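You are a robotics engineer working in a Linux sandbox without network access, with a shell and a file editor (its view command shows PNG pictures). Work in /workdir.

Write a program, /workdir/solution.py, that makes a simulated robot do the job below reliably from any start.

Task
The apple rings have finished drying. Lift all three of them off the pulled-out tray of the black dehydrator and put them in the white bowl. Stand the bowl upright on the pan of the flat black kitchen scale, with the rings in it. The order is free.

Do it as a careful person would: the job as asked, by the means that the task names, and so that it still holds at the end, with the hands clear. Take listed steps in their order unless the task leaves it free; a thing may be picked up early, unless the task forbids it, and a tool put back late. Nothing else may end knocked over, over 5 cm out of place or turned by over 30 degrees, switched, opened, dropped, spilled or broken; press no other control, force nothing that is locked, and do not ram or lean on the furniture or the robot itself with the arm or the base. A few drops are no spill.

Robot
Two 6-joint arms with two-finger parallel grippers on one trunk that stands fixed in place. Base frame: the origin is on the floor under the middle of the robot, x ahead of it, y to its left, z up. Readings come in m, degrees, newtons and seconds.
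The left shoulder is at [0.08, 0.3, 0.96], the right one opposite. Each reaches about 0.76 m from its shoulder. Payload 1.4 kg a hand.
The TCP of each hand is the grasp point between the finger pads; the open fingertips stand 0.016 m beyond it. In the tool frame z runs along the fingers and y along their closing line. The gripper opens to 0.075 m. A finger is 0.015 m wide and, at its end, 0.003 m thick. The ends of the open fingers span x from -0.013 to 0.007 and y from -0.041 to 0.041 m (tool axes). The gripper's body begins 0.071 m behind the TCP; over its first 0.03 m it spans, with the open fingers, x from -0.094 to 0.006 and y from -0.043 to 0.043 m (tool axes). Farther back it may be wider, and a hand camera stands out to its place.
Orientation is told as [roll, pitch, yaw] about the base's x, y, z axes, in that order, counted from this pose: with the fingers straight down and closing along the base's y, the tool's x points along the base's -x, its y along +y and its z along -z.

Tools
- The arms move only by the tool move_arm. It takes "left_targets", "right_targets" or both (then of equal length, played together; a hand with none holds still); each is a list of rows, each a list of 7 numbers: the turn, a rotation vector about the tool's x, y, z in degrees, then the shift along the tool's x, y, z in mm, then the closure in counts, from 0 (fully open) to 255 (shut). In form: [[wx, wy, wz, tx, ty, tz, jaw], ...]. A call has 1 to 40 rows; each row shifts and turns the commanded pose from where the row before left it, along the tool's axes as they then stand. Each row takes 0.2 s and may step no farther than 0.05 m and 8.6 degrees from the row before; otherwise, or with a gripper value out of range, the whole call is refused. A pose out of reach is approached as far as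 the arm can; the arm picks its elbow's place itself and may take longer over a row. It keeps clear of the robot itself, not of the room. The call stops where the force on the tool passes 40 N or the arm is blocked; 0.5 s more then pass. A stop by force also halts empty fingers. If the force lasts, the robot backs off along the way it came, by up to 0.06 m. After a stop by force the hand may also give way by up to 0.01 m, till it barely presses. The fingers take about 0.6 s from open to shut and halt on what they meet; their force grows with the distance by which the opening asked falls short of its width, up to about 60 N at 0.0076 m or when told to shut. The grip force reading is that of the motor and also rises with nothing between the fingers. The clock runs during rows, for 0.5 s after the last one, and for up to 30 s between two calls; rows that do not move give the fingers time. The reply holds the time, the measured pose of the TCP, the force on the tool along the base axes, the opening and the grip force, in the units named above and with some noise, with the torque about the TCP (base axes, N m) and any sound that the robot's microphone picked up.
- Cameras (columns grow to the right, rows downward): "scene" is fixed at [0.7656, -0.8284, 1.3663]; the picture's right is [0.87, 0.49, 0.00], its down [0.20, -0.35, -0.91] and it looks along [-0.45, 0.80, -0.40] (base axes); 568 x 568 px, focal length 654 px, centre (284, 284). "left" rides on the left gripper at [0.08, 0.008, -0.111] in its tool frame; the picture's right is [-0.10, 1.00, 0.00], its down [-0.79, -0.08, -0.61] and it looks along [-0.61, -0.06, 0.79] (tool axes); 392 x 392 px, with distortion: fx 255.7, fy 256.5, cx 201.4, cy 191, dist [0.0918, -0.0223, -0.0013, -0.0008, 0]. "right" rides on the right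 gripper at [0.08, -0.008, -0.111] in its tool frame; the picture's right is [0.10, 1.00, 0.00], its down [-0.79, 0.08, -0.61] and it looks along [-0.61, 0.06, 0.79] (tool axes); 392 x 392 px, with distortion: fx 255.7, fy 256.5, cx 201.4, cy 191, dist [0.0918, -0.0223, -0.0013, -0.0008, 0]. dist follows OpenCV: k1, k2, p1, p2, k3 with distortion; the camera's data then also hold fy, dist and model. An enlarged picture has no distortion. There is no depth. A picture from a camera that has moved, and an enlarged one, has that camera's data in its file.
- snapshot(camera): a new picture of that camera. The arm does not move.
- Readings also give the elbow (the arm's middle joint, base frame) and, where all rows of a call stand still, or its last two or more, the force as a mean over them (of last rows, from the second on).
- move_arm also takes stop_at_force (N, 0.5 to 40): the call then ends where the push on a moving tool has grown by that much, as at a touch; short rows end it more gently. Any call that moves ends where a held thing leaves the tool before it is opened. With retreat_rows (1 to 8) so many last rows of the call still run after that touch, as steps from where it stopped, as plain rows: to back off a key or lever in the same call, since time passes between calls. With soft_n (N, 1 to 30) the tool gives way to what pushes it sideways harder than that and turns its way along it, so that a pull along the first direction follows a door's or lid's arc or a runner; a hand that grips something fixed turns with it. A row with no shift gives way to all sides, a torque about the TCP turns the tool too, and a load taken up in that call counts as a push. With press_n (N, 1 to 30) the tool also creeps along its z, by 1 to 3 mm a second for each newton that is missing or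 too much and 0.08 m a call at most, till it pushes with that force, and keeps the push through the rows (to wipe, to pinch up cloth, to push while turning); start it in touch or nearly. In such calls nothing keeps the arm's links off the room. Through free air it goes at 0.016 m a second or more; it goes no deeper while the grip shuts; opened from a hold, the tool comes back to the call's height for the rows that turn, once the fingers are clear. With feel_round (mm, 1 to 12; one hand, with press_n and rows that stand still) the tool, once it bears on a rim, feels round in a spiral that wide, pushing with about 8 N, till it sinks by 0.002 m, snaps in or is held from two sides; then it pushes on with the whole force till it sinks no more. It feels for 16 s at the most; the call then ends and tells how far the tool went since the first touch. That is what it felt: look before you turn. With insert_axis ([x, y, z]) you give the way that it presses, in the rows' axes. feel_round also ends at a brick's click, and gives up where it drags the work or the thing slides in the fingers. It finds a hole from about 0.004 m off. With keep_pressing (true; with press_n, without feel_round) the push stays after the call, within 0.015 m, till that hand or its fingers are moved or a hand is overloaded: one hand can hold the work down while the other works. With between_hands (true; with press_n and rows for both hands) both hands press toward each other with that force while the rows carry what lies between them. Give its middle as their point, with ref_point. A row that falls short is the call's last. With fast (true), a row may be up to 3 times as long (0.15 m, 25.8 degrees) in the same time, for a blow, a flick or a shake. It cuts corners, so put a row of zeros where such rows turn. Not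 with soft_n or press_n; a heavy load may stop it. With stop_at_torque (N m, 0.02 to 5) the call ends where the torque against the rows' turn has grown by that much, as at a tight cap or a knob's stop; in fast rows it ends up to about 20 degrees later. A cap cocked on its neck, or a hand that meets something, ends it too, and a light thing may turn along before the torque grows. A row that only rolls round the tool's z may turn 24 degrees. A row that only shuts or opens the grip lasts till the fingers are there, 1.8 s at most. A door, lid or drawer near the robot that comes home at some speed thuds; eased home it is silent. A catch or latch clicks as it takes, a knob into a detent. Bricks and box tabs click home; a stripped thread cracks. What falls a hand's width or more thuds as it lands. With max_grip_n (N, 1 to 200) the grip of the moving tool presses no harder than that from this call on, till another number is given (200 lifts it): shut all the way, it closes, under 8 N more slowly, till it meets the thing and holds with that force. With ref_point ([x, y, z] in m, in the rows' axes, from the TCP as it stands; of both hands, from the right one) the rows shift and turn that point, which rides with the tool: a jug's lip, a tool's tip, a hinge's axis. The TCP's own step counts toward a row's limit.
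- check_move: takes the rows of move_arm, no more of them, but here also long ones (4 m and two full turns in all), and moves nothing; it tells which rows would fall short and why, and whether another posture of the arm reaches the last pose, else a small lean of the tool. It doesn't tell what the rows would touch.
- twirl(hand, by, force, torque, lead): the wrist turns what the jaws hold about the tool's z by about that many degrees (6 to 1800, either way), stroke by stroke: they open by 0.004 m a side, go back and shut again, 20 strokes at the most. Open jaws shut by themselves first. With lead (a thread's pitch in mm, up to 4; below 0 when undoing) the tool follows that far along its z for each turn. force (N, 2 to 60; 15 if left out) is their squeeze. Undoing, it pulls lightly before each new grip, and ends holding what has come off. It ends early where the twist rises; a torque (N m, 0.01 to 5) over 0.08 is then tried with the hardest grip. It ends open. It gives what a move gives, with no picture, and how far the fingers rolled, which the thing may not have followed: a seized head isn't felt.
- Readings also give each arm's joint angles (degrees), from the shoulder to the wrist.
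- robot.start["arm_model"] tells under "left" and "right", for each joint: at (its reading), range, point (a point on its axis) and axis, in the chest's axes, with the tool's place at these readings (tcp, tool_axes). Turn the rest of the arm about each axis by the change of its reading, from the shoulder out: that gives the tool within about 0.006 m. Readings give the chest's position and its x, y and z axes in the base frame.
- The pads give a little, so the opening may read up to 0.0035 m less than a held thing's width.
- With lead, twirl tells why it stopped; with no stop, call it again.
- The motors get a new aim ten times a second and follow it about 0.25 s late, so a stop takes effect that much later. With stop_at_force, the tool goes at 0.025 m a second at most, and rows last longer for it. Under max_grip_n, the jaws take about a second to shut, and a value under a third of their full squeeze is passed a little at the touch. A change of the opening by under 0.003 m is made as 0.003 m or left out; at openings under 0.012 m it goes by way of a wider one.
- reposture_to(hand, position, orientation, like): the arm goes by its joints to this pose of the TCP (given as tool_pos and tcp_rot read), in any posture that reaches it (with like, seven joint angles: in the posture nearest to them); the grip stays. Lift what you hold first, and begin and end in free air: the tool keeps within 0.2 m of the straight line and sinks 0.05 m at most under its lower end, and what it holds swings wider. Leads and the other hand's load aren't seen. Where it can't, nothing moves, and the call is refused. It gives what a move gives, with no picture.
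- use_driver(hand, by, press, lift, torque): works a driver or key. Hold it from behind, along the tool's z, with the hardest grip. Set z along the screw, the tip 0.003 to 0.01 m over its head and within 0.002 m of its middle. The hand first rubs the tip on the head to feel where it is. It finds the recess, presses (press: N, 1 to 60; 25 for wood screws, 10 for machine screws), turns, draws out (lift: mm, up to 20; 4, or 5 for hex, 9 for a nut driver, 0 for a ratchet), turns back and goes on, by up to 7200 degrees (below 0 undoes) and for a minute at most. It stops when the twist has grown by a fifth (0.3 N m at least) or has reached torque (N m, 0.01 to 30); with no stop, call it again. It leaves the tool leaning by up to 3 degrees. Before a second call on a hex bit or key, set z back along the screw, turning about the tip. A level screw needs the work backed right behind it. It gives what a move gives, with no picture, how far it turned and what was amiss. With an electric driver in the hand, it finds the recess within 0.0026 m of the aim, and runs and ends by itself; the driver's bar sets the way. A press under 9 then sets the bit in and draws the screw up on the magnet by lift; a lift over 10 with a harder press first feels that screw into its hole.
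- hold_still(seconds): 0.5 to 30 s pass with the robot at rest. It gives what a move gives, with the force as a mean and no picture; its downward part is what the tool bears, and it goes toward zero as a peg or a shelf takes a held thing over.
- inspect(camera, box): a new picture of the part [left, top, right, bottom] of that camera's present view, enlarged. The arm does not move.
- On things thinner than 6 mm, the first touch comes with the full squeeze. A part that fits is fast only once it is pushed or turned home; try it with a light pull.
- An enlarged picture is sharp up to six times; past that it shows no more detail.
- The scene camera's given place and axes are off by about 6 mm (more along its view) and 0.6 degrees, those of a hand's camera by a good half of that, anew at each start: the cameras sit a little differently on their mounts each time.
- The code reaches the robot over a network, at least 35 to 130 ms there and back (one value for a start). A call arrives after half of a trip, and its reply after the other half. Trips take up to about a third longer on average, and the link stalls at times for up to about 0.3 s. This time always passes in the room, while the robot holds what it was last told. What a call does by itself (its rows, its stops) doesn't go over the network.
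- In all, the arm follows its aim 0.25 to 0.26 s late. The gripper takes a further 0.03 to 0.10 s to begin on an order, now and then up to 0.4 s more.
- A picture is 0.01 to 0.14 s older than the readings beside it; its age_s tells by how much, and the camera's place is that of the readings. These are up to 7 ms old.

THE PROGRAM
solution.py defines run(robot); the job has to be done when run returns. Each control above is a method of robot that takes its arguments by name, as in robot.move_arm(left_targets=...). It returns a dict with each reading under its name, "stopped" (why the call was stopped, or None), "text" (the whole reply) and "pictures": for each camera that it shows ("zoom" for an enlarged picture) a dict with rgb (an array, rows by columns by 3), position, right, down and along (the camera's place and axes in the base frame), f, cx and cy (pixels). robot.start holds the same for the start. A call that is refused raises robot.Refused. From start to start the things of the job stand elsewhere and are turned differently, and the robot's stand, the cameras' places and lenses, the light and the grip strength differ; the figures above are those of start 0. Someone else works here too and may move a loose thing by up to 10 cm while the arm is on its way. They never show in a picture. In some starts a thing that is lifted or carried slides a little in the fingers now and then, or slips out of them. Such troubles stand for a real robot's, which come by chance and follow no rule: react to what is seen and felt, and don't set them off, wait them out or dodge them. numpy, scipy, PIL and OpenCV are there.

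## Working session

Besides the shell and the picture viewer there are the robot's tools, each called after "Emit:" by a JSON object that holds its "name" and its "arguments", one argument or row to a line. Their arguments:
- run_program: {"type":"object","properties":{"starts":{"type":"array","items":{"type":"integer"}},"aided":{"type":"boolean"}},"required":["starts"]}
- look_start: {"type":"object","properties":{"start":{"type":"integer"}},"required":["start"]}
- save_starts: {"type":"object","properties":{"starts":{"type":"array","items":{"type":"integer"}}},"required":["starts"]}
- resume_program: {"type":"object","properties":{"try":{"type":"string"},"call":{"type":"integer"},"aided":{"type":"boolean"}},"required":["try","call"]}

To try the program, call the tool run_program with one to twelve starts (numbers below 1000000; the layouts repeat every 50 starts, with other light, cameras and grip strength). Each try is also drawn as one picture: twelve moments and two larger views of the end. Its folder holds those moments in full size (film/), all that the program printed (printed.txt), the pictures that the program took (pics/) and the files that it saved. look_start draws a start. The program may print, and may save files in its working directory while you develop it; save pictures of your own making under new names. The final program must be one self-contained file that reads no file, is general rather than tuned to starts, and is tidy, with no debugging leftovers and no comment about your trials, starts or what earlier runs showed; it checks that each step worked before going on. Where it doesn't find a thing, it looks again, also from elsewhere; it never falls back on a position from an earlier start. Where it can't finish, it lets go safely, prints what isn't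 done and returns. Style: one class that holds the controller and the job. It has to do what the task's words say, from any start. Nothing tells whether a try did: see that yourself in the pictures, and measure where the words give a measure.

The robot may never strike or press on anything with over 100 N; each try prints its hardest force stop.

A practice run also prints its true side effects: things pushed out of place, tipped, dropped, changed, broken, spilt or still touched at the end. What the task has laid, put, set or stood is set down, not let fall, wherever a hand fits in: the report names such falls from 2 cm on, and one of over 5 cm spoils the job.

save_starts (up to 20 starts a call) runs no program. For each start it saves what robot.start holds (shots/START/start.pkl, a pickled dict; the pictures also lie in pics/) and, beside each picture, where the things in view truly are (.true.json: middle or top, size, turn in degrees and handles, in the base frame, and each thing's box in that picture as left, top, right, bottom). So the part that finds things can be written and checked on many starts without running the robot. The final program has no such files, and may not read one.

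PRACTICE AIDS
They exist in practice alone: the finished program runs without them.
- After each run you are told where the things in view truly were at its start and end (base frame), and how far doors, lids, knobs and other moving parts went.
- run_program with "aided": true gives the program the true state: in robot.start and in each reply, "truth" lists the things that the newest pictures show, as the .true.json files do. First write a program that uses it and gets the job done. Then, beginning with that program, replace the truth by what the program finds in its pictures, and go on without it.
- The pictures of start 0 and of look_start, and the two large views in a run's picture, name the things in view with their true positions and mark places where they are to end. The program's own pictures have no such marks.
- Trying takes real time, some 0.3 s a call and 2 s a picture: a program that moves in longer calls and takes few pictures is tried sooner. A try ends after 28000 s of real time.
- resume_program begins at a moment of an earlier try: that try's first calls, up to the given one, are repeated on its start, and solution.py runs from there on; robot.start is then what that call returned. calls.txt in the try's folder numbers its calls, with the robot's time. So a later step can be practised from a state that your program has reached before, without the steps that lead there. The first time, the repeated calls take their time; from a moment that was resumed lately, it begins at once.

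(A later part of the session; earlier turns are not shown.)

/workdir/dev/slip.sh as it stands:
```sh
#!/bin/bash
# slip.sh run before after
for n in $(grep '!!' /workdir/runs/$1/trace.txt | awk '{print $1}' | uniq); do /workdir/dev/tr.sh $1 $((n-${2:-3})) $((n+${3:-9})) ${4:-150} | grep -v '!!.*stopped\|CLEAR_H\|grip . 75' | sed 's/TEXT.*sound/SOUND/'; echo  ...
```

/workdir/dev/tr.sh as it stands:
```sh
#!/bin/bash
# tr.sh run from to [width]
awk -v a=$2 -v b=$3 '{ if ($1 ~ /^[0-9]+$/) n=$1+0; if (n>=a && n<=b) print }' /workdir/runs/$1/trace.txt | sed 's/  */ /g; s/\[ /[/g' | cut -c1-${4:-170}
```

Emit:
{"name": "run_program", "arguments": {
  "starts": [129,255,257,258,260,262,263,264,265,266,267,268],
  "aided": true
}}

```text
start 129: the program ran to its end; ended at 211 s after 137 calls; force stops 0; side effects: none; picture: runs/025_start129/film.png
truly, at the start (base frame, m): apple ring middle [0.59, 0.145, 0.931], turned -90.0 degrees; used dish top [0.486, -0.145, 0.918], turned -85.0 degrees; apple ring middle [0.59, 0.25, 0.931], turned -90.0 degrees; apple ring middle [0.575, 0.06, 0.931], turned -90.0 degrees; used dish middle [0.486, -0.145, 0.944], turned -85.0 degrees; kitchen scale pan top [0.598, -0.33, 0.928], turned -90.0 degrees; kitchen scale tare button middle [0.494, -0.385, 0.929], slid to -0.0 (shut 0.0, open 0.002); kitchen scale middle [0.58, -0.33, 0.919], turned -90.0 degrees; top left unit drawer middle [0.658, 0.38, 0.781], slid to 0.0 (shut 0.0, open 0.475); bottom drying tray middle [0.707, 0.15, 0.931], turned -180.0 degrees; second left unit drawer middle [0.658, 0.38, 0.637], slid to -0.0 (shut 0.0, open 0.475)
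truly, at the end (base frame, m): apple ring middle [0.598, -0.343, 0.945], turned -139.0 degrees; used dish top [0.6, -0.34, 0.936], turned -115.0 degrees; apple ring middle [0.601, -0.352, 0.951], turned -141.0 degrees; apple ring middle [0.6, -0.342, 0.939], turned -145.0 degrees; used dish middle [0.6, -0.34, 0.962], turned -115.0 degrees; kitchen scale pan top [0.598, -0.33, 0.928], turned -90.0 degrees; kitchen scale tare button middle [0.494, -0.385, 0.929], slid to -0.0 (shut 0.0, open 0.002); kitchen scale middle [0.58, -0.33, 0.919], turned -90.0 degrees
truly, parts that move: kitchen scale tare button slides from 0 (shut) to 2 (open) mm: -0 at the start, -0 to -0 on the way, -0 at the end; top left unit drawer slides from 0 (shut) to 475 (open) mm: 0 at the start, 0 to 0 on the way, 0 at the end; second left unit drawer slides from 0 (shut) to 475 (open) mm: -0 at the start, -0 to -0 on the way, -0 at the end; dehydrator door turns from 0 (shut) to 192 (open) degrees: 192 at the start, 192 to 192 on the way, 192 at the end; left middle cupboard door turns from 0 (shut) to 108 (open) degrees: 0 at the start, 0 to 0 on the way, 0 at the end
calls 137 pics 41 t 206.2 cal [True, True]

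start 255: the program ran to its end; ended at 257 s after 185 calls; force stops 0; side effects: none; picture: runs/025_start255/film.png
truly, at the start (base frame, m): apple ring middle [0.54, 0.195, 0.931], turned -90.0 degrees; apple ring middle [0.54, 0.3, 0.931], turned -90.0 degrees; apple ring middle [0.525, 0.11, 0.931], turned -90.0 degrees; used dish middle [0.526, -0.106, 0.944], turned 2.0 degrees; kitchen scale pan top [0.548, -0.28, 0.928], turned -90.0 degrees; kitchen scale tare button middle [0.444, -0.335, 0.929], slid to -0.0 (shut 0.0, open 0.002); kitchen scale middle [0.53, -0.28, 0.919], turned -90.0 degrees; top left unit drawer middle [0.608, 0.43, 0.781], slid to 0.0 (shut 0.0, open 0.475); bottom drying tray middle [0.657, 0.2, 0.931], turned -180.0 degrees; second left unit drawer middle [0.608, 0.43, 0.637], slid to -0.0 (shut 0.0, open 0.475); right middle cupboard door middle [0.409, -0.495, 0.511], turned to 0.0 degrees (shut 0.0, open 108.0)
truly, at the end (base frame, m): apple ring middle [0.558, -0.289, 0.951], turned -150.0 degrees; used dish top [0.557, -0.281, 0.936], turned -30.0 degrees; apple ring middle [0.559, -0.286, 0.945], turned -150.0 degrees; apple ring middle [0.559, -0.282, 0.939], turned -145.0 degrees; used dish middle [0.557, -0.281, 0.962], turned -30.0 degrees; kitchen scale tare button middle [0.444, -0.335, 0.929], slid to -0.0 (shut 0.0, open 0.002); kitchen scale middle [0.53, -0.28, 0.919], turned -90.0 degrees; bottom drying tray middle [0.657, 0.2, 0.931], turned -180.0 degrees; dehydrator door middle [0.697, 0.2, 1.243], turned to 192.0 degrees (shut 0.0, open 192.0)
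truly, parts that move: kitchen scale tare button slides from 0 (shut) to 2 (open) mm: -0 at the start, -0 to -0 on the way, -0 at the end; top left unit drawer slides from 0 (shut) to 475 (open) mm: 0 at the start, 0 to 0 on the way, 0 at the end; second left unit drawer slides from 0 (shut) to 475 (open) mm: -0 at the start, -0 to -0 on the way, -0 at the end; right middle cupboard door turns from 0 (shut) to 108 (open) degrees: 0 at the start, 0 to 0 on the way, 0 at the end; dehydrator door turns from 0 (shut) to 192 (open) degrees: 192 at the start, 192 to 192 on the way, 192 at the end; left middle cupboard door turns from 0 (shut) to 108 (open) degrees: 0 at the start, 0 to 0 on the way, 0 at the end
Trying again, as the left arm stopped: stopped in row 4 (left hand): the held thing left the tool; the commanded pose is now the measured one.
calls 185 pics 53 t 255.7 cal [True, True]

start 257: the program ran to its end; ended at 249 s after 168 calls; force stops 0; side effects: none; picture: runs/025_start257/film.png
truly, at the start (base frame, m): apple ring middle [0.54, 0.145, 0.931], turned -90.0 degrees; apple ring middle [0.54, 0.25, 0.931], turned -90.0 degrees; apple ring middle [0.525, 0.06, 0.931], turned -90.0 degrees; used dish middle [0.479, -0.144, 0.944], turned -173.0 degrees; kitchen scale pan top [0.548, -0.33, 0.928], turned -90.0 degrees; kitchen scale tare button middle [0.444, -0.385, 0.929], slid to -0.0 (shut 0.0, open 0.002); kitchen scale middle [0.53, -0.33, 0.919], turned -90.0 degrees; top left unit drawer middle [0.608, 0.38, 0.781], slid to 0.0 (shut 0.0, open 0.475); bottom drying tray middle [0.657, 0.15, 0.931], turned -180.0 degrees; second left unit drawer middle [0.608, 0.38, 0.637], slid to -0.0 (shut 0.0, open 0.475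); left middle cupboard door middle [0.409, -0.095, 0.511], turned to 0.0 degrees (shut 0.0, open 108.0); cutting board middle [0.68, 0.525, 0.917], turned -87.0 degrees
truly, at the end (base frame, m): apple ring middle [0.562, -0.339, 0.951], turned -150.0 degrees; used dish middle [0.56, -0.327, 0.962], turned 163.0 degrees; kitchen scale tare button middle [0.444, -0.385, 0.929], slid to -0.0 (shut 0.0, open 0.002); kitchen scale middle [0.53, -0.33, 0.919], turned -90.0 degrees; bottom drying tray middle [0.657, 0.15, 0.931], turned -180.0 degrees; top left unit drawer middle [0.608, 0.38, 0.781], slid to 0.0 (shut 0.0, open 0.475)
truly, parts that move: kitchen scale tare button slides from 0 (shut) to 2 (open) mm: -0 at the start, -0 to -0 on the way, -0 at the end; top left unit drawer slides from 0 (shut) to 475 (open) mm: 0 at the start, 0 to 0 on the way, 0 at the end; second left unit drawer slides from 0 (shut) to 475 (open) mm: -0 at the start, -0 to -0 on the way, -0 at the end; left middle cupboard door turns from 0 (shut) to 108 (open) degrees: 0 at the start, 0 to 0 on the way, 0 at the end; dehydrator door turns from 0 (shut) to 192 (open) degrees: 192 at the start, 192 to 192 on the way, 192 at the end
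Trying again, as the left hand cannot reach into the bowl.
calls 168 pics 50 t 243.9 cal [True, True]

start 258: the program ran to its end; ended at 178 s after 125 calls; force stops 0; side effects: none; picture: runs/025_start258/film.png
truly, at the start (base frame, m): apple ring middle [0.49, 0.145, 0.931], turned -90.0 degrees; apple ring middle [0.49, 0.25, 0.931], turned -90.0 degrees; apple ring middle [0.475, 0.06, 0.931], turned -90.0 degrees; used dish middle [0.43, -0.152, 0.944], turned 177.0 degrees; kitchen scale pan top [0.498, -0.33, 0.928], turned -90.0 degrees; kitchen scale tare button middle [0.394, -0.385, 0.929], slid to -0.0 (shut 0.0, open 0.002); kitchen scale middle [0.48, -0.33, 0.919], turned -90.0 degrees; bottom drying tray middle [0.607, 0.15, 0.931], turned -180.0 degrees; top left unit drawer middle [0.558, 0.38, 0.781], slid to 0.0 (shut 0.0, open 0.475); cutting board middle [0.63, 0.525, 0.917], turned -87.0 degrees; dehydrator door middle [0.647, 0.15, 1.243], turned to 192.0 degrees (shut 0.0, open 192.0)
truly, at the end (base frame, m): apple ring middle [0.503, -0.336, 0.945], turned -152.0 degrees; apple ring middle [0.502, -0.343, 0.951], turned -157.0 degrees; apple ring middle [0.503, -0.332, 0.939], turned -148.0 degrees; used dish middle [0.502, -0.331, 0.962], turned 146.0 degrees; kitchen scale tare button middle [0.394, -0.385, 0.929], slid to -0.0 (shut 0.0, open 0.002); kitchen scale middle [0.48, -0.33, 0.919], turned -90.0 degrees; bottom drying tray middle [0.607, 0.15, 0.931], turned 180.0 degrees; dehydrator door middle [0.647, 0.15, 1.243], turned to 192.0 degrees (shut 0.0, open 192.0); cutting board middle [0.63, 0.525, 0.917], turned -87.0 degrees
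truly, parts that move: kitchen scale tare button slides from 0 (shut) to 2 (open) mm: -0 at the start, -0 to -0 on the way, -0 at the end; top left unit drawer slides from 0 (shut) to 475 (open) mm: 0 at the start, 0 to 0 on the way, 0 at the end; dehydrator door turns from 0 (shut) to 192 (open) degrees: 192 at the start, 192 to 192 on the way, 192 at the end; left middle cupboard door turns from 0 (shut) to 108 (open) degrees: 0 at the start, 0 to 0 on the way, 0 at the end; second left unit drawer slides from 0 (shut) to 475 (open) mm: -0 at the start, -0 to -0 on the way, -0 at the end
calls 125 pics 38 t 174.6 cal [True, True]

start 260: the program ran to its end; ended at 287 s after 202 calls; force stops 0; side effects: none; picture: runs/025_start260/film.png
truly, at the start (base frame, m): apple ring middle [0.59, 0.145, 0.931], turned -90.0 degrees; apple ring middle [0.59, 0.25, 0.931], turned -90.0 degrees; apple ring middle [0.575, 0.06, 0.931], turned -90.0 degrees; used dish middle [0.545, -0.141, 0.944], turned -88.0 degrees; kitchen scale pan top [0.598, -0.33, 0.928], turned -90.0 degrees; kitchen scale tare button middle [0.494, -0.385, 0.929], slid to -0.0 (shut 0.0, open 0.002); kitchen scale middle [0.58, -0.33, 0.919], turned -90.0 degrees; top left unit drawer middle [0.658, 0.38, 0.781], slid to 0.0 (shut 0.0, open 0.475); bottom drying tray middle [0.707, 0.15, 0.931], turned -180.0 degrees; second left unit drawer middle [0.658, 0.38, 0.637], slid to -0.0 (shut 0.0, open 0.475)
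truly, at the end (base frame, m): apple ring middle [0.607, -0.334, 0.945], turned -142.0 degrees; apple ring middle [0.608, -0.343, 0.951], turned -140.0 degrees; used dish middle [0.607, -0.33, 0.962], turned -112.0 degrees; kitchen scale tare button middle [0.494, -0.385, 0.929], slid to -0.0 (shut 0.0, open 0.002); kitchen scale middle [0.58, -0.33, 0.919], turned -90.0 degrees
truly, parts that move: kitchen scale tare button slides from 0 (shut) to 2 (open) mm: -0 at the start, -0 to -0 on the way, -0 at the end; top left unit drawer slides from 0 (shut) to 475 (open) mm: 0 at the start, 0 to 0 on the way, 0 at the end; second left unit drawer slides from 0 (shut) to 475 (open) mm: -0 at the start, -0 to -0 on the way, -0 at the end; dehydrator door turns from 0 (shut) to 192 (open) degrees: 192 at the start, 192 to 192 on the way, 192 at the end; left middle cupboard door turns from 0 (shut) to 108 (open) degrees: 0 at the start, 0 to 0 on the way, 0 at the end
Trying again, as the left hand cannot reach into the bowl.
calls 202 pics 58 t 283.4 cal [True, True]

start 262: the program ran to its end; ended at 244 s after 164 calls; force stops 0; side effects: none; picture: runs/025_start262/film.png
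truly, at the start (base frame, m): apple ring middle [0.54, 0.145, 0.931], turned -90.0 degrees; used dish top [0.487, -0.151, 0.918], turned -3.0 degrees; apple ring middle [0.54, 0.25, 0.931], turned -90.0 degrees; apple ring middle [0.525, 0.06, 0.931], turned -90.0 degrees; used dish middle [0.487, -0.151, 0.944], turned -3.0 degrees; kitchen scale pan top [0.548, -0.33, 0.928], turned -90.0 degrees; kitchen scale tare button middle [0.444, -0.385, 0.929], slid to -0.0 (shut 0.0, open 0.002); kitchen scale middle [0.53, -0.33, 0.919], turned -90.0 degrees; top left unit drawer middle [0.608, 0.38, 0.781], slid to 0.0 (shut 0.0, open 0.475); bottom drying tray middle [0.657, 0.15, 0.931], turned -180.0 degrees; second left unit drawer middle [0.608, 0.38, 0.637], slid to -0.0 (shut 0.0, open 0.475); left middle cupboard door middle [0.409, -0.095, 0.511], turned to 0.0 degrees (shut 0.0, open 108.0)
truly, at the end (base frame, m): apple ring middle [0.563, -0.334, 0.945], turned -150.0 degrees; used dish top [0.561, -0.329, 0.936], turned -35.0 degrees; apple ring middle [0.562, -0.334, 0.951], turned -151.0 degrees; used dish middle [0.561, -0.329, 0.962], turned -35.0 degrees; kitchen scale pan top [0.548, -0.33, 0.928], turned -90.0 degrees; kitchen scale tare button middle [0.444, -0.385, 0.929], slid to -0.0 (shut 0.0, open 0.002); kitchen scale middle [0.53, -0.33, 0.919], turned -90.0 degrees; bottom drying tray middle [0.657, 0.15, 0.931], turned -180.0 degrees
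truly, parts that move: kitchen scale tare button slides from 0 (shut) to 2 (open) mm: -0 at the start, -0 to -0 on the way, -0 at the end; top left unit drawer slides from 0 (shut) to 475 (open) mm: 0 at the start, 0 to 0 on the way, 0 at the end; second left unit drawer slides from 0 (shut) to 475 (open) mm: -0 at the start, -0 to -0 on the way, -0 at the end; left middle cupboard door turns from 0 (shut) to 108 (open) degrees: 0 at the start, 0 to 0 on the way, 0 at the end; dehydrator door turns from 0 (shut) to 192 (open) degrees: 192 at the start, 192 to 192 on the way, 192 at the end
calls 164 pics 50 t 242.7 cal [True, True]

start 263: the program ran to its end; ended at 287 s after 198 calls; force stops 0; side effects: none; picture: runs/025_start263/film.png
truly, at the start (base frame, m): apple ring middle [0.59, 0.245, 0.931], turned -90.0 degrees; apple ring middle [0.59, 0.35, 0.931], turned -90.0 degrees; apple ring middle [0.575, 0.16, 0.931], turned -90.0 degrees; used dish middle [0.62, -0.038, 0.944], turned -177.0 degrees; kitchen scale pan top [0.598, -0.23, 0.928], turned -90.0 degrees; kitchen scale tare button middle [0.494, -0.285, 0.929], slid to -0.0 (shut 0.0, open 0.002); kitchen scale middle [0.58, -0.23, 0.919], turned -90.0 degrees; bottom drying tray middle [0.707, 0.25, 0.931], turned -180.0 degrees; top left unit drawer middle [0.658, 0.48, 0.781], slid to 0.0 (shut 0.0, open 0.475); right middle cupboard door middle [0.459, -0.445, 0.511], turned to 0.0 degrees (shut 0.0, open 108.0)
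truly, at the end (base frame, m): apple ring middle [0.61, -0.229, 0.951], turned -136.0 degrees; apple ring middle [0.61, -0.226, 0.945], turned -134.0 degrees; used dish middle [0.61, -0.224, 0.962], turned -162.0 degrees; kitchen scale pan top [0.598, -0.23, 0.928], turned -90.0 degrees; kitchen scale tare button middle [0.494, -0.285, 0.929], slid to -0.0 (shut 0.0, open 0.002); kitchen scale middle [0.58, -0.23, 0.919], turned -90.0 degrees; bottom drying tray middle [0.707, 0.25, 0.931], turned -180.0 degrees
truly, parts that move: kitchen scale tare button slides from 0 (shut) to 2 (open) mm: -0 at the start, -0 to -0 on the way, -0 at the end; top left unit drawer slides from 0 (shut) to 475 (open) mm: 0 at the start, 0 to 0 on the way, 0 at the end; right middle cupboard door turns from 0 (shut) to 108 (open) degrees: 0 at the start, 0 to 0 on the way, 0 at the end; dehydrator door turns from 0 (shut) to 192 (open) degrees: 192 at the start, 192 to 192 on the way, 192 at the end; left middle cupboard door turns from 0 (shut) to 108 (open) degrees: 0 at the start, 0 to 0 on the way, 0 at the end; second left unit drawer slides from 0 (shut) to 475 (open) mm: -0 at the start, -0 to -0 on the way, -0 at the end
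Trying again, as the right arm stopped: stopped in row 7 (right hand): the held thing left the tool; the commanded pose is now the measured one.
calls 198 pics 54 t 282.8 cal [True, True]

start 264: the program ran to its end; ended at 265 s after 203 calls; force stops 0; side effects: none; picture: runs/025_start264/film.png
truly, at the start (base frame, m): apple ring middle [0.54, 0.145, 0.931], turned -90.0 degrees; apple ring middle [0.54, 0.25, 0.931], turned -90.0 degrees; apple ring middle [0.525, 0.06, 0.931], turned -90.0 degrees; used dish middle [0.52, -0.153, 0.944], turned -88.0 degrees; kitchen scale pan top [0.548, -0.33, 0.928], turned -90.0 degrees; kitchen scale tare button middle [0.444, -0.385, 0.929], slid to -0.0 (shut 0.0, open 0.002); kitchen scale middle [0.53, -0.33, 0.919], turned -90.0 degrees; top left unit drawer middle [0.608, 0.38, 0.781], slid to 0.0 (shut 0.0, open 0.475); bottom drying tray middle [0.657, 0.15, 0.931], turned -180.0 degrees; second left unit drawer middle [0.608, 0.38, 0.637], slid to -0.0 (shut 0.0, open 0.475); cutting board middle [0.68, 0.525, 0.917], turned -87.0 degrees; left middle cupboard door middle [0.409, -0.095, 0.511], turned to 0.0 degrees (shut 0.0, open 108.0)
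truly, at the end (base frame, m): apple ring middle [0.555, -0.335, 0.951], turned -159.0 degrees; used dish middle [0.554, -0.331, 0.962], turned -121.0 degrees; kitchen scale tare button middle [0.444, -0.385, 0.929], slid to -0.0 (shut 0.0, open 0.002); kitchen scale middle [0.53, -0.33, 0.919], turned -90.0 degrees; bottom drying tray middle [0.657, 0.15, 0.931], turned -180.0 degrees
truly, parts that move: kitchen scale tare button slides from 0 (shut) to 2 (open) mm: -0 at the start, -0 to -0 on the way, -0 at the end; top left unit drawer slides from 0 (shut) to 475 (open) mm: 0 at the start, 0 to 0 on the way, 0 at the end; second left unit drawer slides from 0 (shut) to 475 (open) mm: -0 at the start, -0 to -0 on the way, -0 at the end; left middle cupboard door turns from 0 (shut) to 108 (open) degrees: 0 at the start, 0 to 0 on the way, 0 at the end; dehydrator door turns from 0 (shut) to 192 (open) degrees: 192 at the start, 192 to 192 on the way, 192 at the end
Trying again, as the left arm stopped: stopped in row 8 (left hand): the held thing left the tool; the commanded pose is now the measured one.
Trying again, as the left arm stopped: stopped in row 4 (left hand): the held thing left the tool; the commanded pose is now the measured one.
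calls 203 pics 58 t 261.7 cal [True, True]

start 265: the program ran to its end; ended at 197 s after 134 calls; force stops 0; side effects: none; picture: runs/025_start265/film.png
truly, at the start (base frame, m): apple ring middle [0.49, 0.245, 0.931], turned -90.0 degrees; apple ring middle [0.49, 0.35, 0.931], turned -90.0 degrees; apple ring middle [0.475, 0.16, 0.931], turned -90.0 degrees; used dish middle [0.521, -0.047, 0.944], turned 89.0 degrees; kitchen scale pan top [0.498, -0.23, 0.928], turned -90.0 degrees; kitchen scale tare button middle [0.394, -0.285, 0.929], slid to -0.0 (shut 0.0, open 0.002); bottom drying tray middle [0.607, 0.25, 0.931], turned -180.0 degrees; kitchen scale middle [0.48, -0.23, 0.919], turned -90.0 degrees; top left unit drawer middle [0.558, 0.48, 0.781], slid to 0.0 (shut 0.0, open 0.475); dehydrator door middle [0.647, 0.25, 1.243], turned to 192.0 degrees (shut 0.0, open 192.0)
truly, at the end (base frame, m): apple ring middle [0.506, -0.234, 0.945], turned -132.0 degrees; apple ring middle [0.509, -0.237, 0.951], turned -133.0 degrees; used dish middle [0.506, -0.23, 0.962], turned 64.0 degrees; kitchen scale tare button middle [0.394, -0.285, 0.929], slid to -0.0 (shut 0.0, open 0.002); kitchen scale middle [0.48, -0.23, 0.919], turned -90.0 degrees; bottom drying tray middle [0.607, 0.25, 0.931], turned -180.0 degrees; dehydrator door middle [0.647, 0.25, 1.243], turned to 192.0 degrees (shut 0.0, open 192.0)
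truly, parts that move: kitchen scale tare button slides from 0 (shut) to 2 (open) mm: -0 at the start, -0 to -0 on the way, -0 at the end; top left unit drawer slides from 0 (shut) to 475 (open) mm: 0 at the start, 0 to 0 on the way, 0 at the end; dehydrator door turns from 0 (shut) to 192 (open) degrees: 192 at the start, 192 to 192 on the way, 192 at the end
calls 134 pics 40 t 192.9 cal [True, True]

start 266: the program ran to its end; ended at 187 s after 124 calls; force stops 0; side effects: none; picture: runs/025_start266/film.png
truly, at the start (base frame, m): apple ring middle [0.54, 0.245, 0.931], turned -90.0 degrees; apple ring middle [0.54, 0.35, 0.931], turned -90.0 degrees; apple ring middle [0.525, 0.16, 0.931], turned -90.0 degrees; used dish middle [0.452, -0.04, 0.944], turned -175.0 degrees; kitchen scale pan top [0.548, -0.23, 0.928], turned -90.0 degrees; kitchen scale tare button middle [0.444, -0.285, 0.929], slid to -0.0 (shut 0.0, open 0.002); kitchen scale middle [0.53, -0.23, 0.919], turned -90.0 degrees; bottom drying tray middle [0.657, 0.25, 0.931], turned -180.0 degrees; top left unit drawer middle [0.608, 0.48, 0.781], slid to 0.0 (shut 0.0, open 0.475); right middle cupboard door middle [0.409, -0.445, 0.511], turned to 0.0 degrees (shut 0.0, open 108.0); second left unit drawer middle [0.608, 0.48, 0.637], slid to -0.0 (shut 0.0, open 0.475)
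truly, at the end (base frame, m): apple ring middle [0.56, -0.234, 0.951], turned -142.0 degrees; used dish middle [0.559, -0.227, 0.962], turned 158.0 degrees; kitchen scale pan top [0.548, -0.23, 0.928], turned -90.0 degrees; kitchen scale tare button middle [0.444, -0.285, 0.929], slid to -0.0 (shut 0.0, open 0.002); kitchen scale middle [0.53, -0.23, 0.919], turned -90.0 degrees; bottom drying tray middle [0.657, 0.25, 0.931], turned -180.0 degrees; dehydrator door middle [0.697, 0.25, 1.243], turned to 192.0 degrees (shut 0.0, open 192.0)
truly, parts that move: kitchen scale tare button slides from 0 (shut) to 2 (open) mm: -0 at the start, -0 to -0 on the way, -0 at the end; top left unit drawer slides from 0 (shut) to 475 (open) mm: 0 at the start, 0 to 0 on the way, 0 at the end; right middle cupboard door turns from 0 (shut) to 108 (open) degrees: 0 at the start, 0 to 0 on the way, 0 at the end; second left unit drawer slides from 0 (shut) to 475 (open) mm: -0 at the start, -0 to -0 on the way, -0 at the end; dehydrator door turns from 0 (shut) to 192 (open) degrees: 192 at the start, 192 to 192 on the way, 192 at the end; left middle cupboard door turns from 0 (shut) to 108 (open) degrees: 0 at the start, 0 to 0 on the way, 0 at the end
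calls 124 pics 38 t 183.3 cal [True, True]

start 267: the program ran to its end; ended at 396 s after 196 calls; force stops 0; side effects: none; picture: runs/025_start267/film.png
truly, at the start (base frame, m): apple ring middle [0.59, 0.245, 0.931], turned -90.0 degrees; apple ring middle [0.59, 0.35, 0.931], turned -90.0 degrees; apple ring middle [0.575, 0.16, 0.931], turned -90.0 degrees; used dish middle [0.487, -0.039, 0.944], turned 94.0 degrees; kitchen scale pan top [0.598, -0.23, 0.928], turned -90.0 degrees; kitchen scale tare button middle [0.494, -0.285, 0.929], slid to -0.0 (shut 0.0, open 0.002); kitchen scale middle [0.58, -0.23, 0.919], turned -90.0 degrees; bottom drying tray middle [0.707, 0.25, 0.931], turned -180.0 degrees; top left unit drawer middle [0.658, 0.48, 0.781], slid to 0.0 (shut 0.0, open 0.475); right middle cupboard door middle [0.459, -0.445, 0.511], turned to 0.0 degrees (shut 0.0, open 108.0)
truly, at the end (base frame, m): apple ring middle [0.616, -0.231, 0.951], turned -139.0 degrees; apple ring middle [0.613, -0.234, 0.945], turned -138.0 degrees; used dish middle [0.609, -0.232, 0.962], turned 64.0 degrees; kitchen scale tare button middle [0.494, -0.285, 0.929], slid to -0.0 (shut 0.0, open 0.002); kitchen scale middle [0.58, -0.23, 0.919], turned -90.0 degrees; bottom drying tray middle [0.707, 0.25, 0.931], turned -180.0 degrees
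truly, parts that move: kitchen scale tare button slides from 0 (shut) to 2 (open) mm: -0 at the start, -0 to -0 on the way, -0 at the end; top left unit drawer slides from 0 (shut) to 475 (open) mm: 0 at the start, 0 to 0 on the way, 0 at the end; right middle cupboard door turns from 0 (shut) to 108 (open) degrees: 0 at the start, 0 to 0 on the way, 0 at the end; dehydrator door turns from 0 (shut) to 192 (open) degrees: 192 at the start, 192 to 192 on the way, 192 at the end; left middle cupboard door turns from 0 (shut) to 108 (open) degrees: 0 at the start, 0 to 0 on the way, 0 at the end; second left unit drawer slides from 0 (shut) to 475 (open) mm: -0 at the start, -0 to -0 on the way, -0 at the end
Trying again, as the left arm stopped: stopped in row 1 (left hand): the held thing left the tool; the commanded pose is now the measured one.
Not sure: no ring lies about, but only 2 were seen to go into the bowl.
calls 196 pics 70 t 395.8 cal [True, True]

start 268: the program ran to its end; ended at 181 s after 128 calls; force stops 0; side effects: none; picture: runs/025_start268/film.png
truly, at the start (base frame, m): apple ring middle [0.59, 0.245, 0.931], turned -90.0 degrees; apple ring middle [0.59, 0.35, 0.931], turned -90.0 degrees; apple ring middle [0.575, 0.16, 0.931], turned -90.0 degrees; used dish middle [0.525, -0.05, 0.944], turned -95.0 degrees; kitchen scale pan top [0.598, -0.23, 0.928], turned -90.0 degrees; kitchen scale tare button middle [0.494, -0.285, 0.929], slid to -0.0 (shut 0.0, open 0.002); kitchen scale middle [0.58, -0.23, 0.919], turned -90.0 degrees; top left unit drawer middle [0.658, 0.48, 0.781], slid to 0.0 (shut 0.0, open 0.475); bottom drying tray middle [0.707, 0.25, 0.931], turned -180.0 degrees; right middle cupboard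 door middle [0.459, -0.445, 0.511], turned to 0.0 degrees (shut 0.0, open 108.0)
truly, at the end (base frame, m): apple ring middle [0.604, -0.233, 0.945], turned -139.0 degrees; apple ring middle [0.604, -0.236, 0.951], turned -139.0 degrees; used dish middle [0.599, -0.231, 0.962], turned -123.0 degrees; kitchen scale tare button middle [0.494, -0.285, 0.929], slid to -0.0 (shut 0.0, open 0.002); kitchen scale middle [0.58, -0.23, 0.919], turned -90.0 degrees; bottom drying tray middle [0.707, 0.25, 0.931], turned -180.0 degrees
truly, parts that move: kitchen scale tare button slides from 0 (shut) to 2 (open) mm: -0 at the start, -0 to -0 on the way, -0 at the end; top left unit drawer slides from 0 (shut) to 475 (open) mm: 0 at the start, 0 to 0 on the way, 0 at the end; right middle cupboard door turns from 0 (shut) to 108 (open) degrees: 0 at the start, 0 to 0 on the way, 0 at the end; dehydrator door turns from 0 (shut) to 192 (open) degrees: 192 at the start, 192 to 192 on the way, 192 at the end; left middle cupboard door turns from 0 (shut) to 108 (open) degrees: 0 at the start, 0 to 0 on the way, 0 at the end; second left unit drawer slides from 0 (shut) to 475 (open) mm: -0 at the start, -0 to -0 on the way, -0 at the end
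calls 128 pics 38 t 177.4 cal [True, True]
```

```bash
cd /workdir; dev/slip.sh 025_start263 12 22 150 | grep -v '^ TEXT' | head -50
```

```text
21 t42 go r [543.9 -67.8 1028.7] tilt22 n2 err [-0.9 -1.4 0.6] 0.4deg trail [-0.5 -0.2 8. ] w44.9
22 t42 FIND r bowl [616.2 -34. 917.8] s0.93 tilt[0.9 0.2] e[-3.8 4. 7.8];
24 t46 go r [554. -64.1 975.1] tilt22 n2 err [-1.3 -0.4 1.2] 0.2deg trail [1. -0.1 -7.2] w44.9
25 t47 grip r 0 -> w10.5 F54.9
26 t47 HELD s0.69 foot [-3.1 54.1 77.4] tilt [-3.9 -4. ] ([0.622, -0.044, 0.947], 5)
30 t52 go r [544.2 -63. 991. ] tilt22 n4 err [-0.1 1.8 3.2] 0.4deg trail [10.9 5.4 31.8] w10.5
31 t52 HELD s0.65 foot [-3.2 53.6 76.9] tilt [-5.6 -2.3] ([0.616, -0.04, 0.967], 6)
32 t56 go r [444.6 -35.8 995.5] tilt16 n1 err [10.5 5.5 30.1] 5.6deg trail [0. 0. 0.] w0.0
33 t57 grip r 25 -> w25.1 F0.0
35 t61 go r [300. -300. 1055.] tilt15 n1 err [2.9 1.3 1.7] 0.4deg trail [-2.8 -1.4 -1.7] w75.0
35 t61 _BRING_BOWL
36 t63 go l [496.1 111.6 1070. ] tilt40 n1 err [-0.8 2.7 4.8] 0.9deg trail [-2.6 -3.4 -5.6] w75.0
37 t63 FIND l bowl [521.3 -14.9 898.2] s0.88 tilt[0.3 -0.3] e[1.3 4.1 -11.8];
37 t63 ROOM 0.08000000000000004 [0.065] [[0.52, -0.019, 0.944]]
38 t65 go l [300. 300. 1055.] tilt15 n1 err [7.8 -3.8 -4.2] 1.3deg trail [-10.4 0.4 -1.4] w75.0
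39 t67 go r [460.6 -227.7 1079. ] tilt25 n1 err [-3.6 -1.7 3.8] 0.6deg trail [2.7 0.4 -4.6] w75.0
40 t67 FIND r scale [586.8 -222.6 929.9] s0.84 tilt[0.2 -0.1] e[6.8 7.4 1.9];
41 t73 go r [538.1 -57.5 1072.9] tilt40 n1 err [-0.2 2.3 -0.5] 0.1deg trail [3. -1.9 -4.2] w75.0
42 t73 FIND r bowl ('true', [0.52, -0.019, 0.944], 0)
43 t73 FIND s bowl [522.2 -9.1 917.6] s0.83 tilt[-0.1 -0.7] e[2.2 9.9 7.6];
44 t83 go r [454. -36.9 1075.5] tilt35 n1 err [6.2 -1.9 -6.9] 0.8deg trail [-3.2 -0.1 2.7] w75.0
45 t83 FIND r bowl [598.3 -31. 919.8] s0.89 tilt[-0.9 -0.8] e[3.3 12. 9.8];
45 t83 _CARRY_BOWL
46 t86 grip r 45 -> w44.9 F0.1
47 t88 go r [521.9 -70. 1035. ] tilt20 n1 err [-3.5 0.9 8.8] 1.4deg trail [0.1 -1. -6.1] w44.9
48 t89 go r [521.9 -70. 1026.5] tilt20 n1 err [-1.4 -0.6 2. ] 0.3deg trail [1.5 -0.4 -8.1] w44.9
49 t89 FIND r bowl [592.3 -39.2 915.5] s0.93 tilt[0.4 0.4] e[-2.7 3.8 5.5];
52 t93 go r [529.5 -69.6 972.2] tilt20 n3 err [0.6 0.2 2.2] 0.3deg trail [0.2 -1.4 8.1] w44.9
53 t95 grip r 0 -> w11.2 F55.1
54 t95 HELD s0.70 foot [-3.1 53.9 73.9] tilt [-2. -3.] ([0.596, -0.049, 0.946], 4)
---
```

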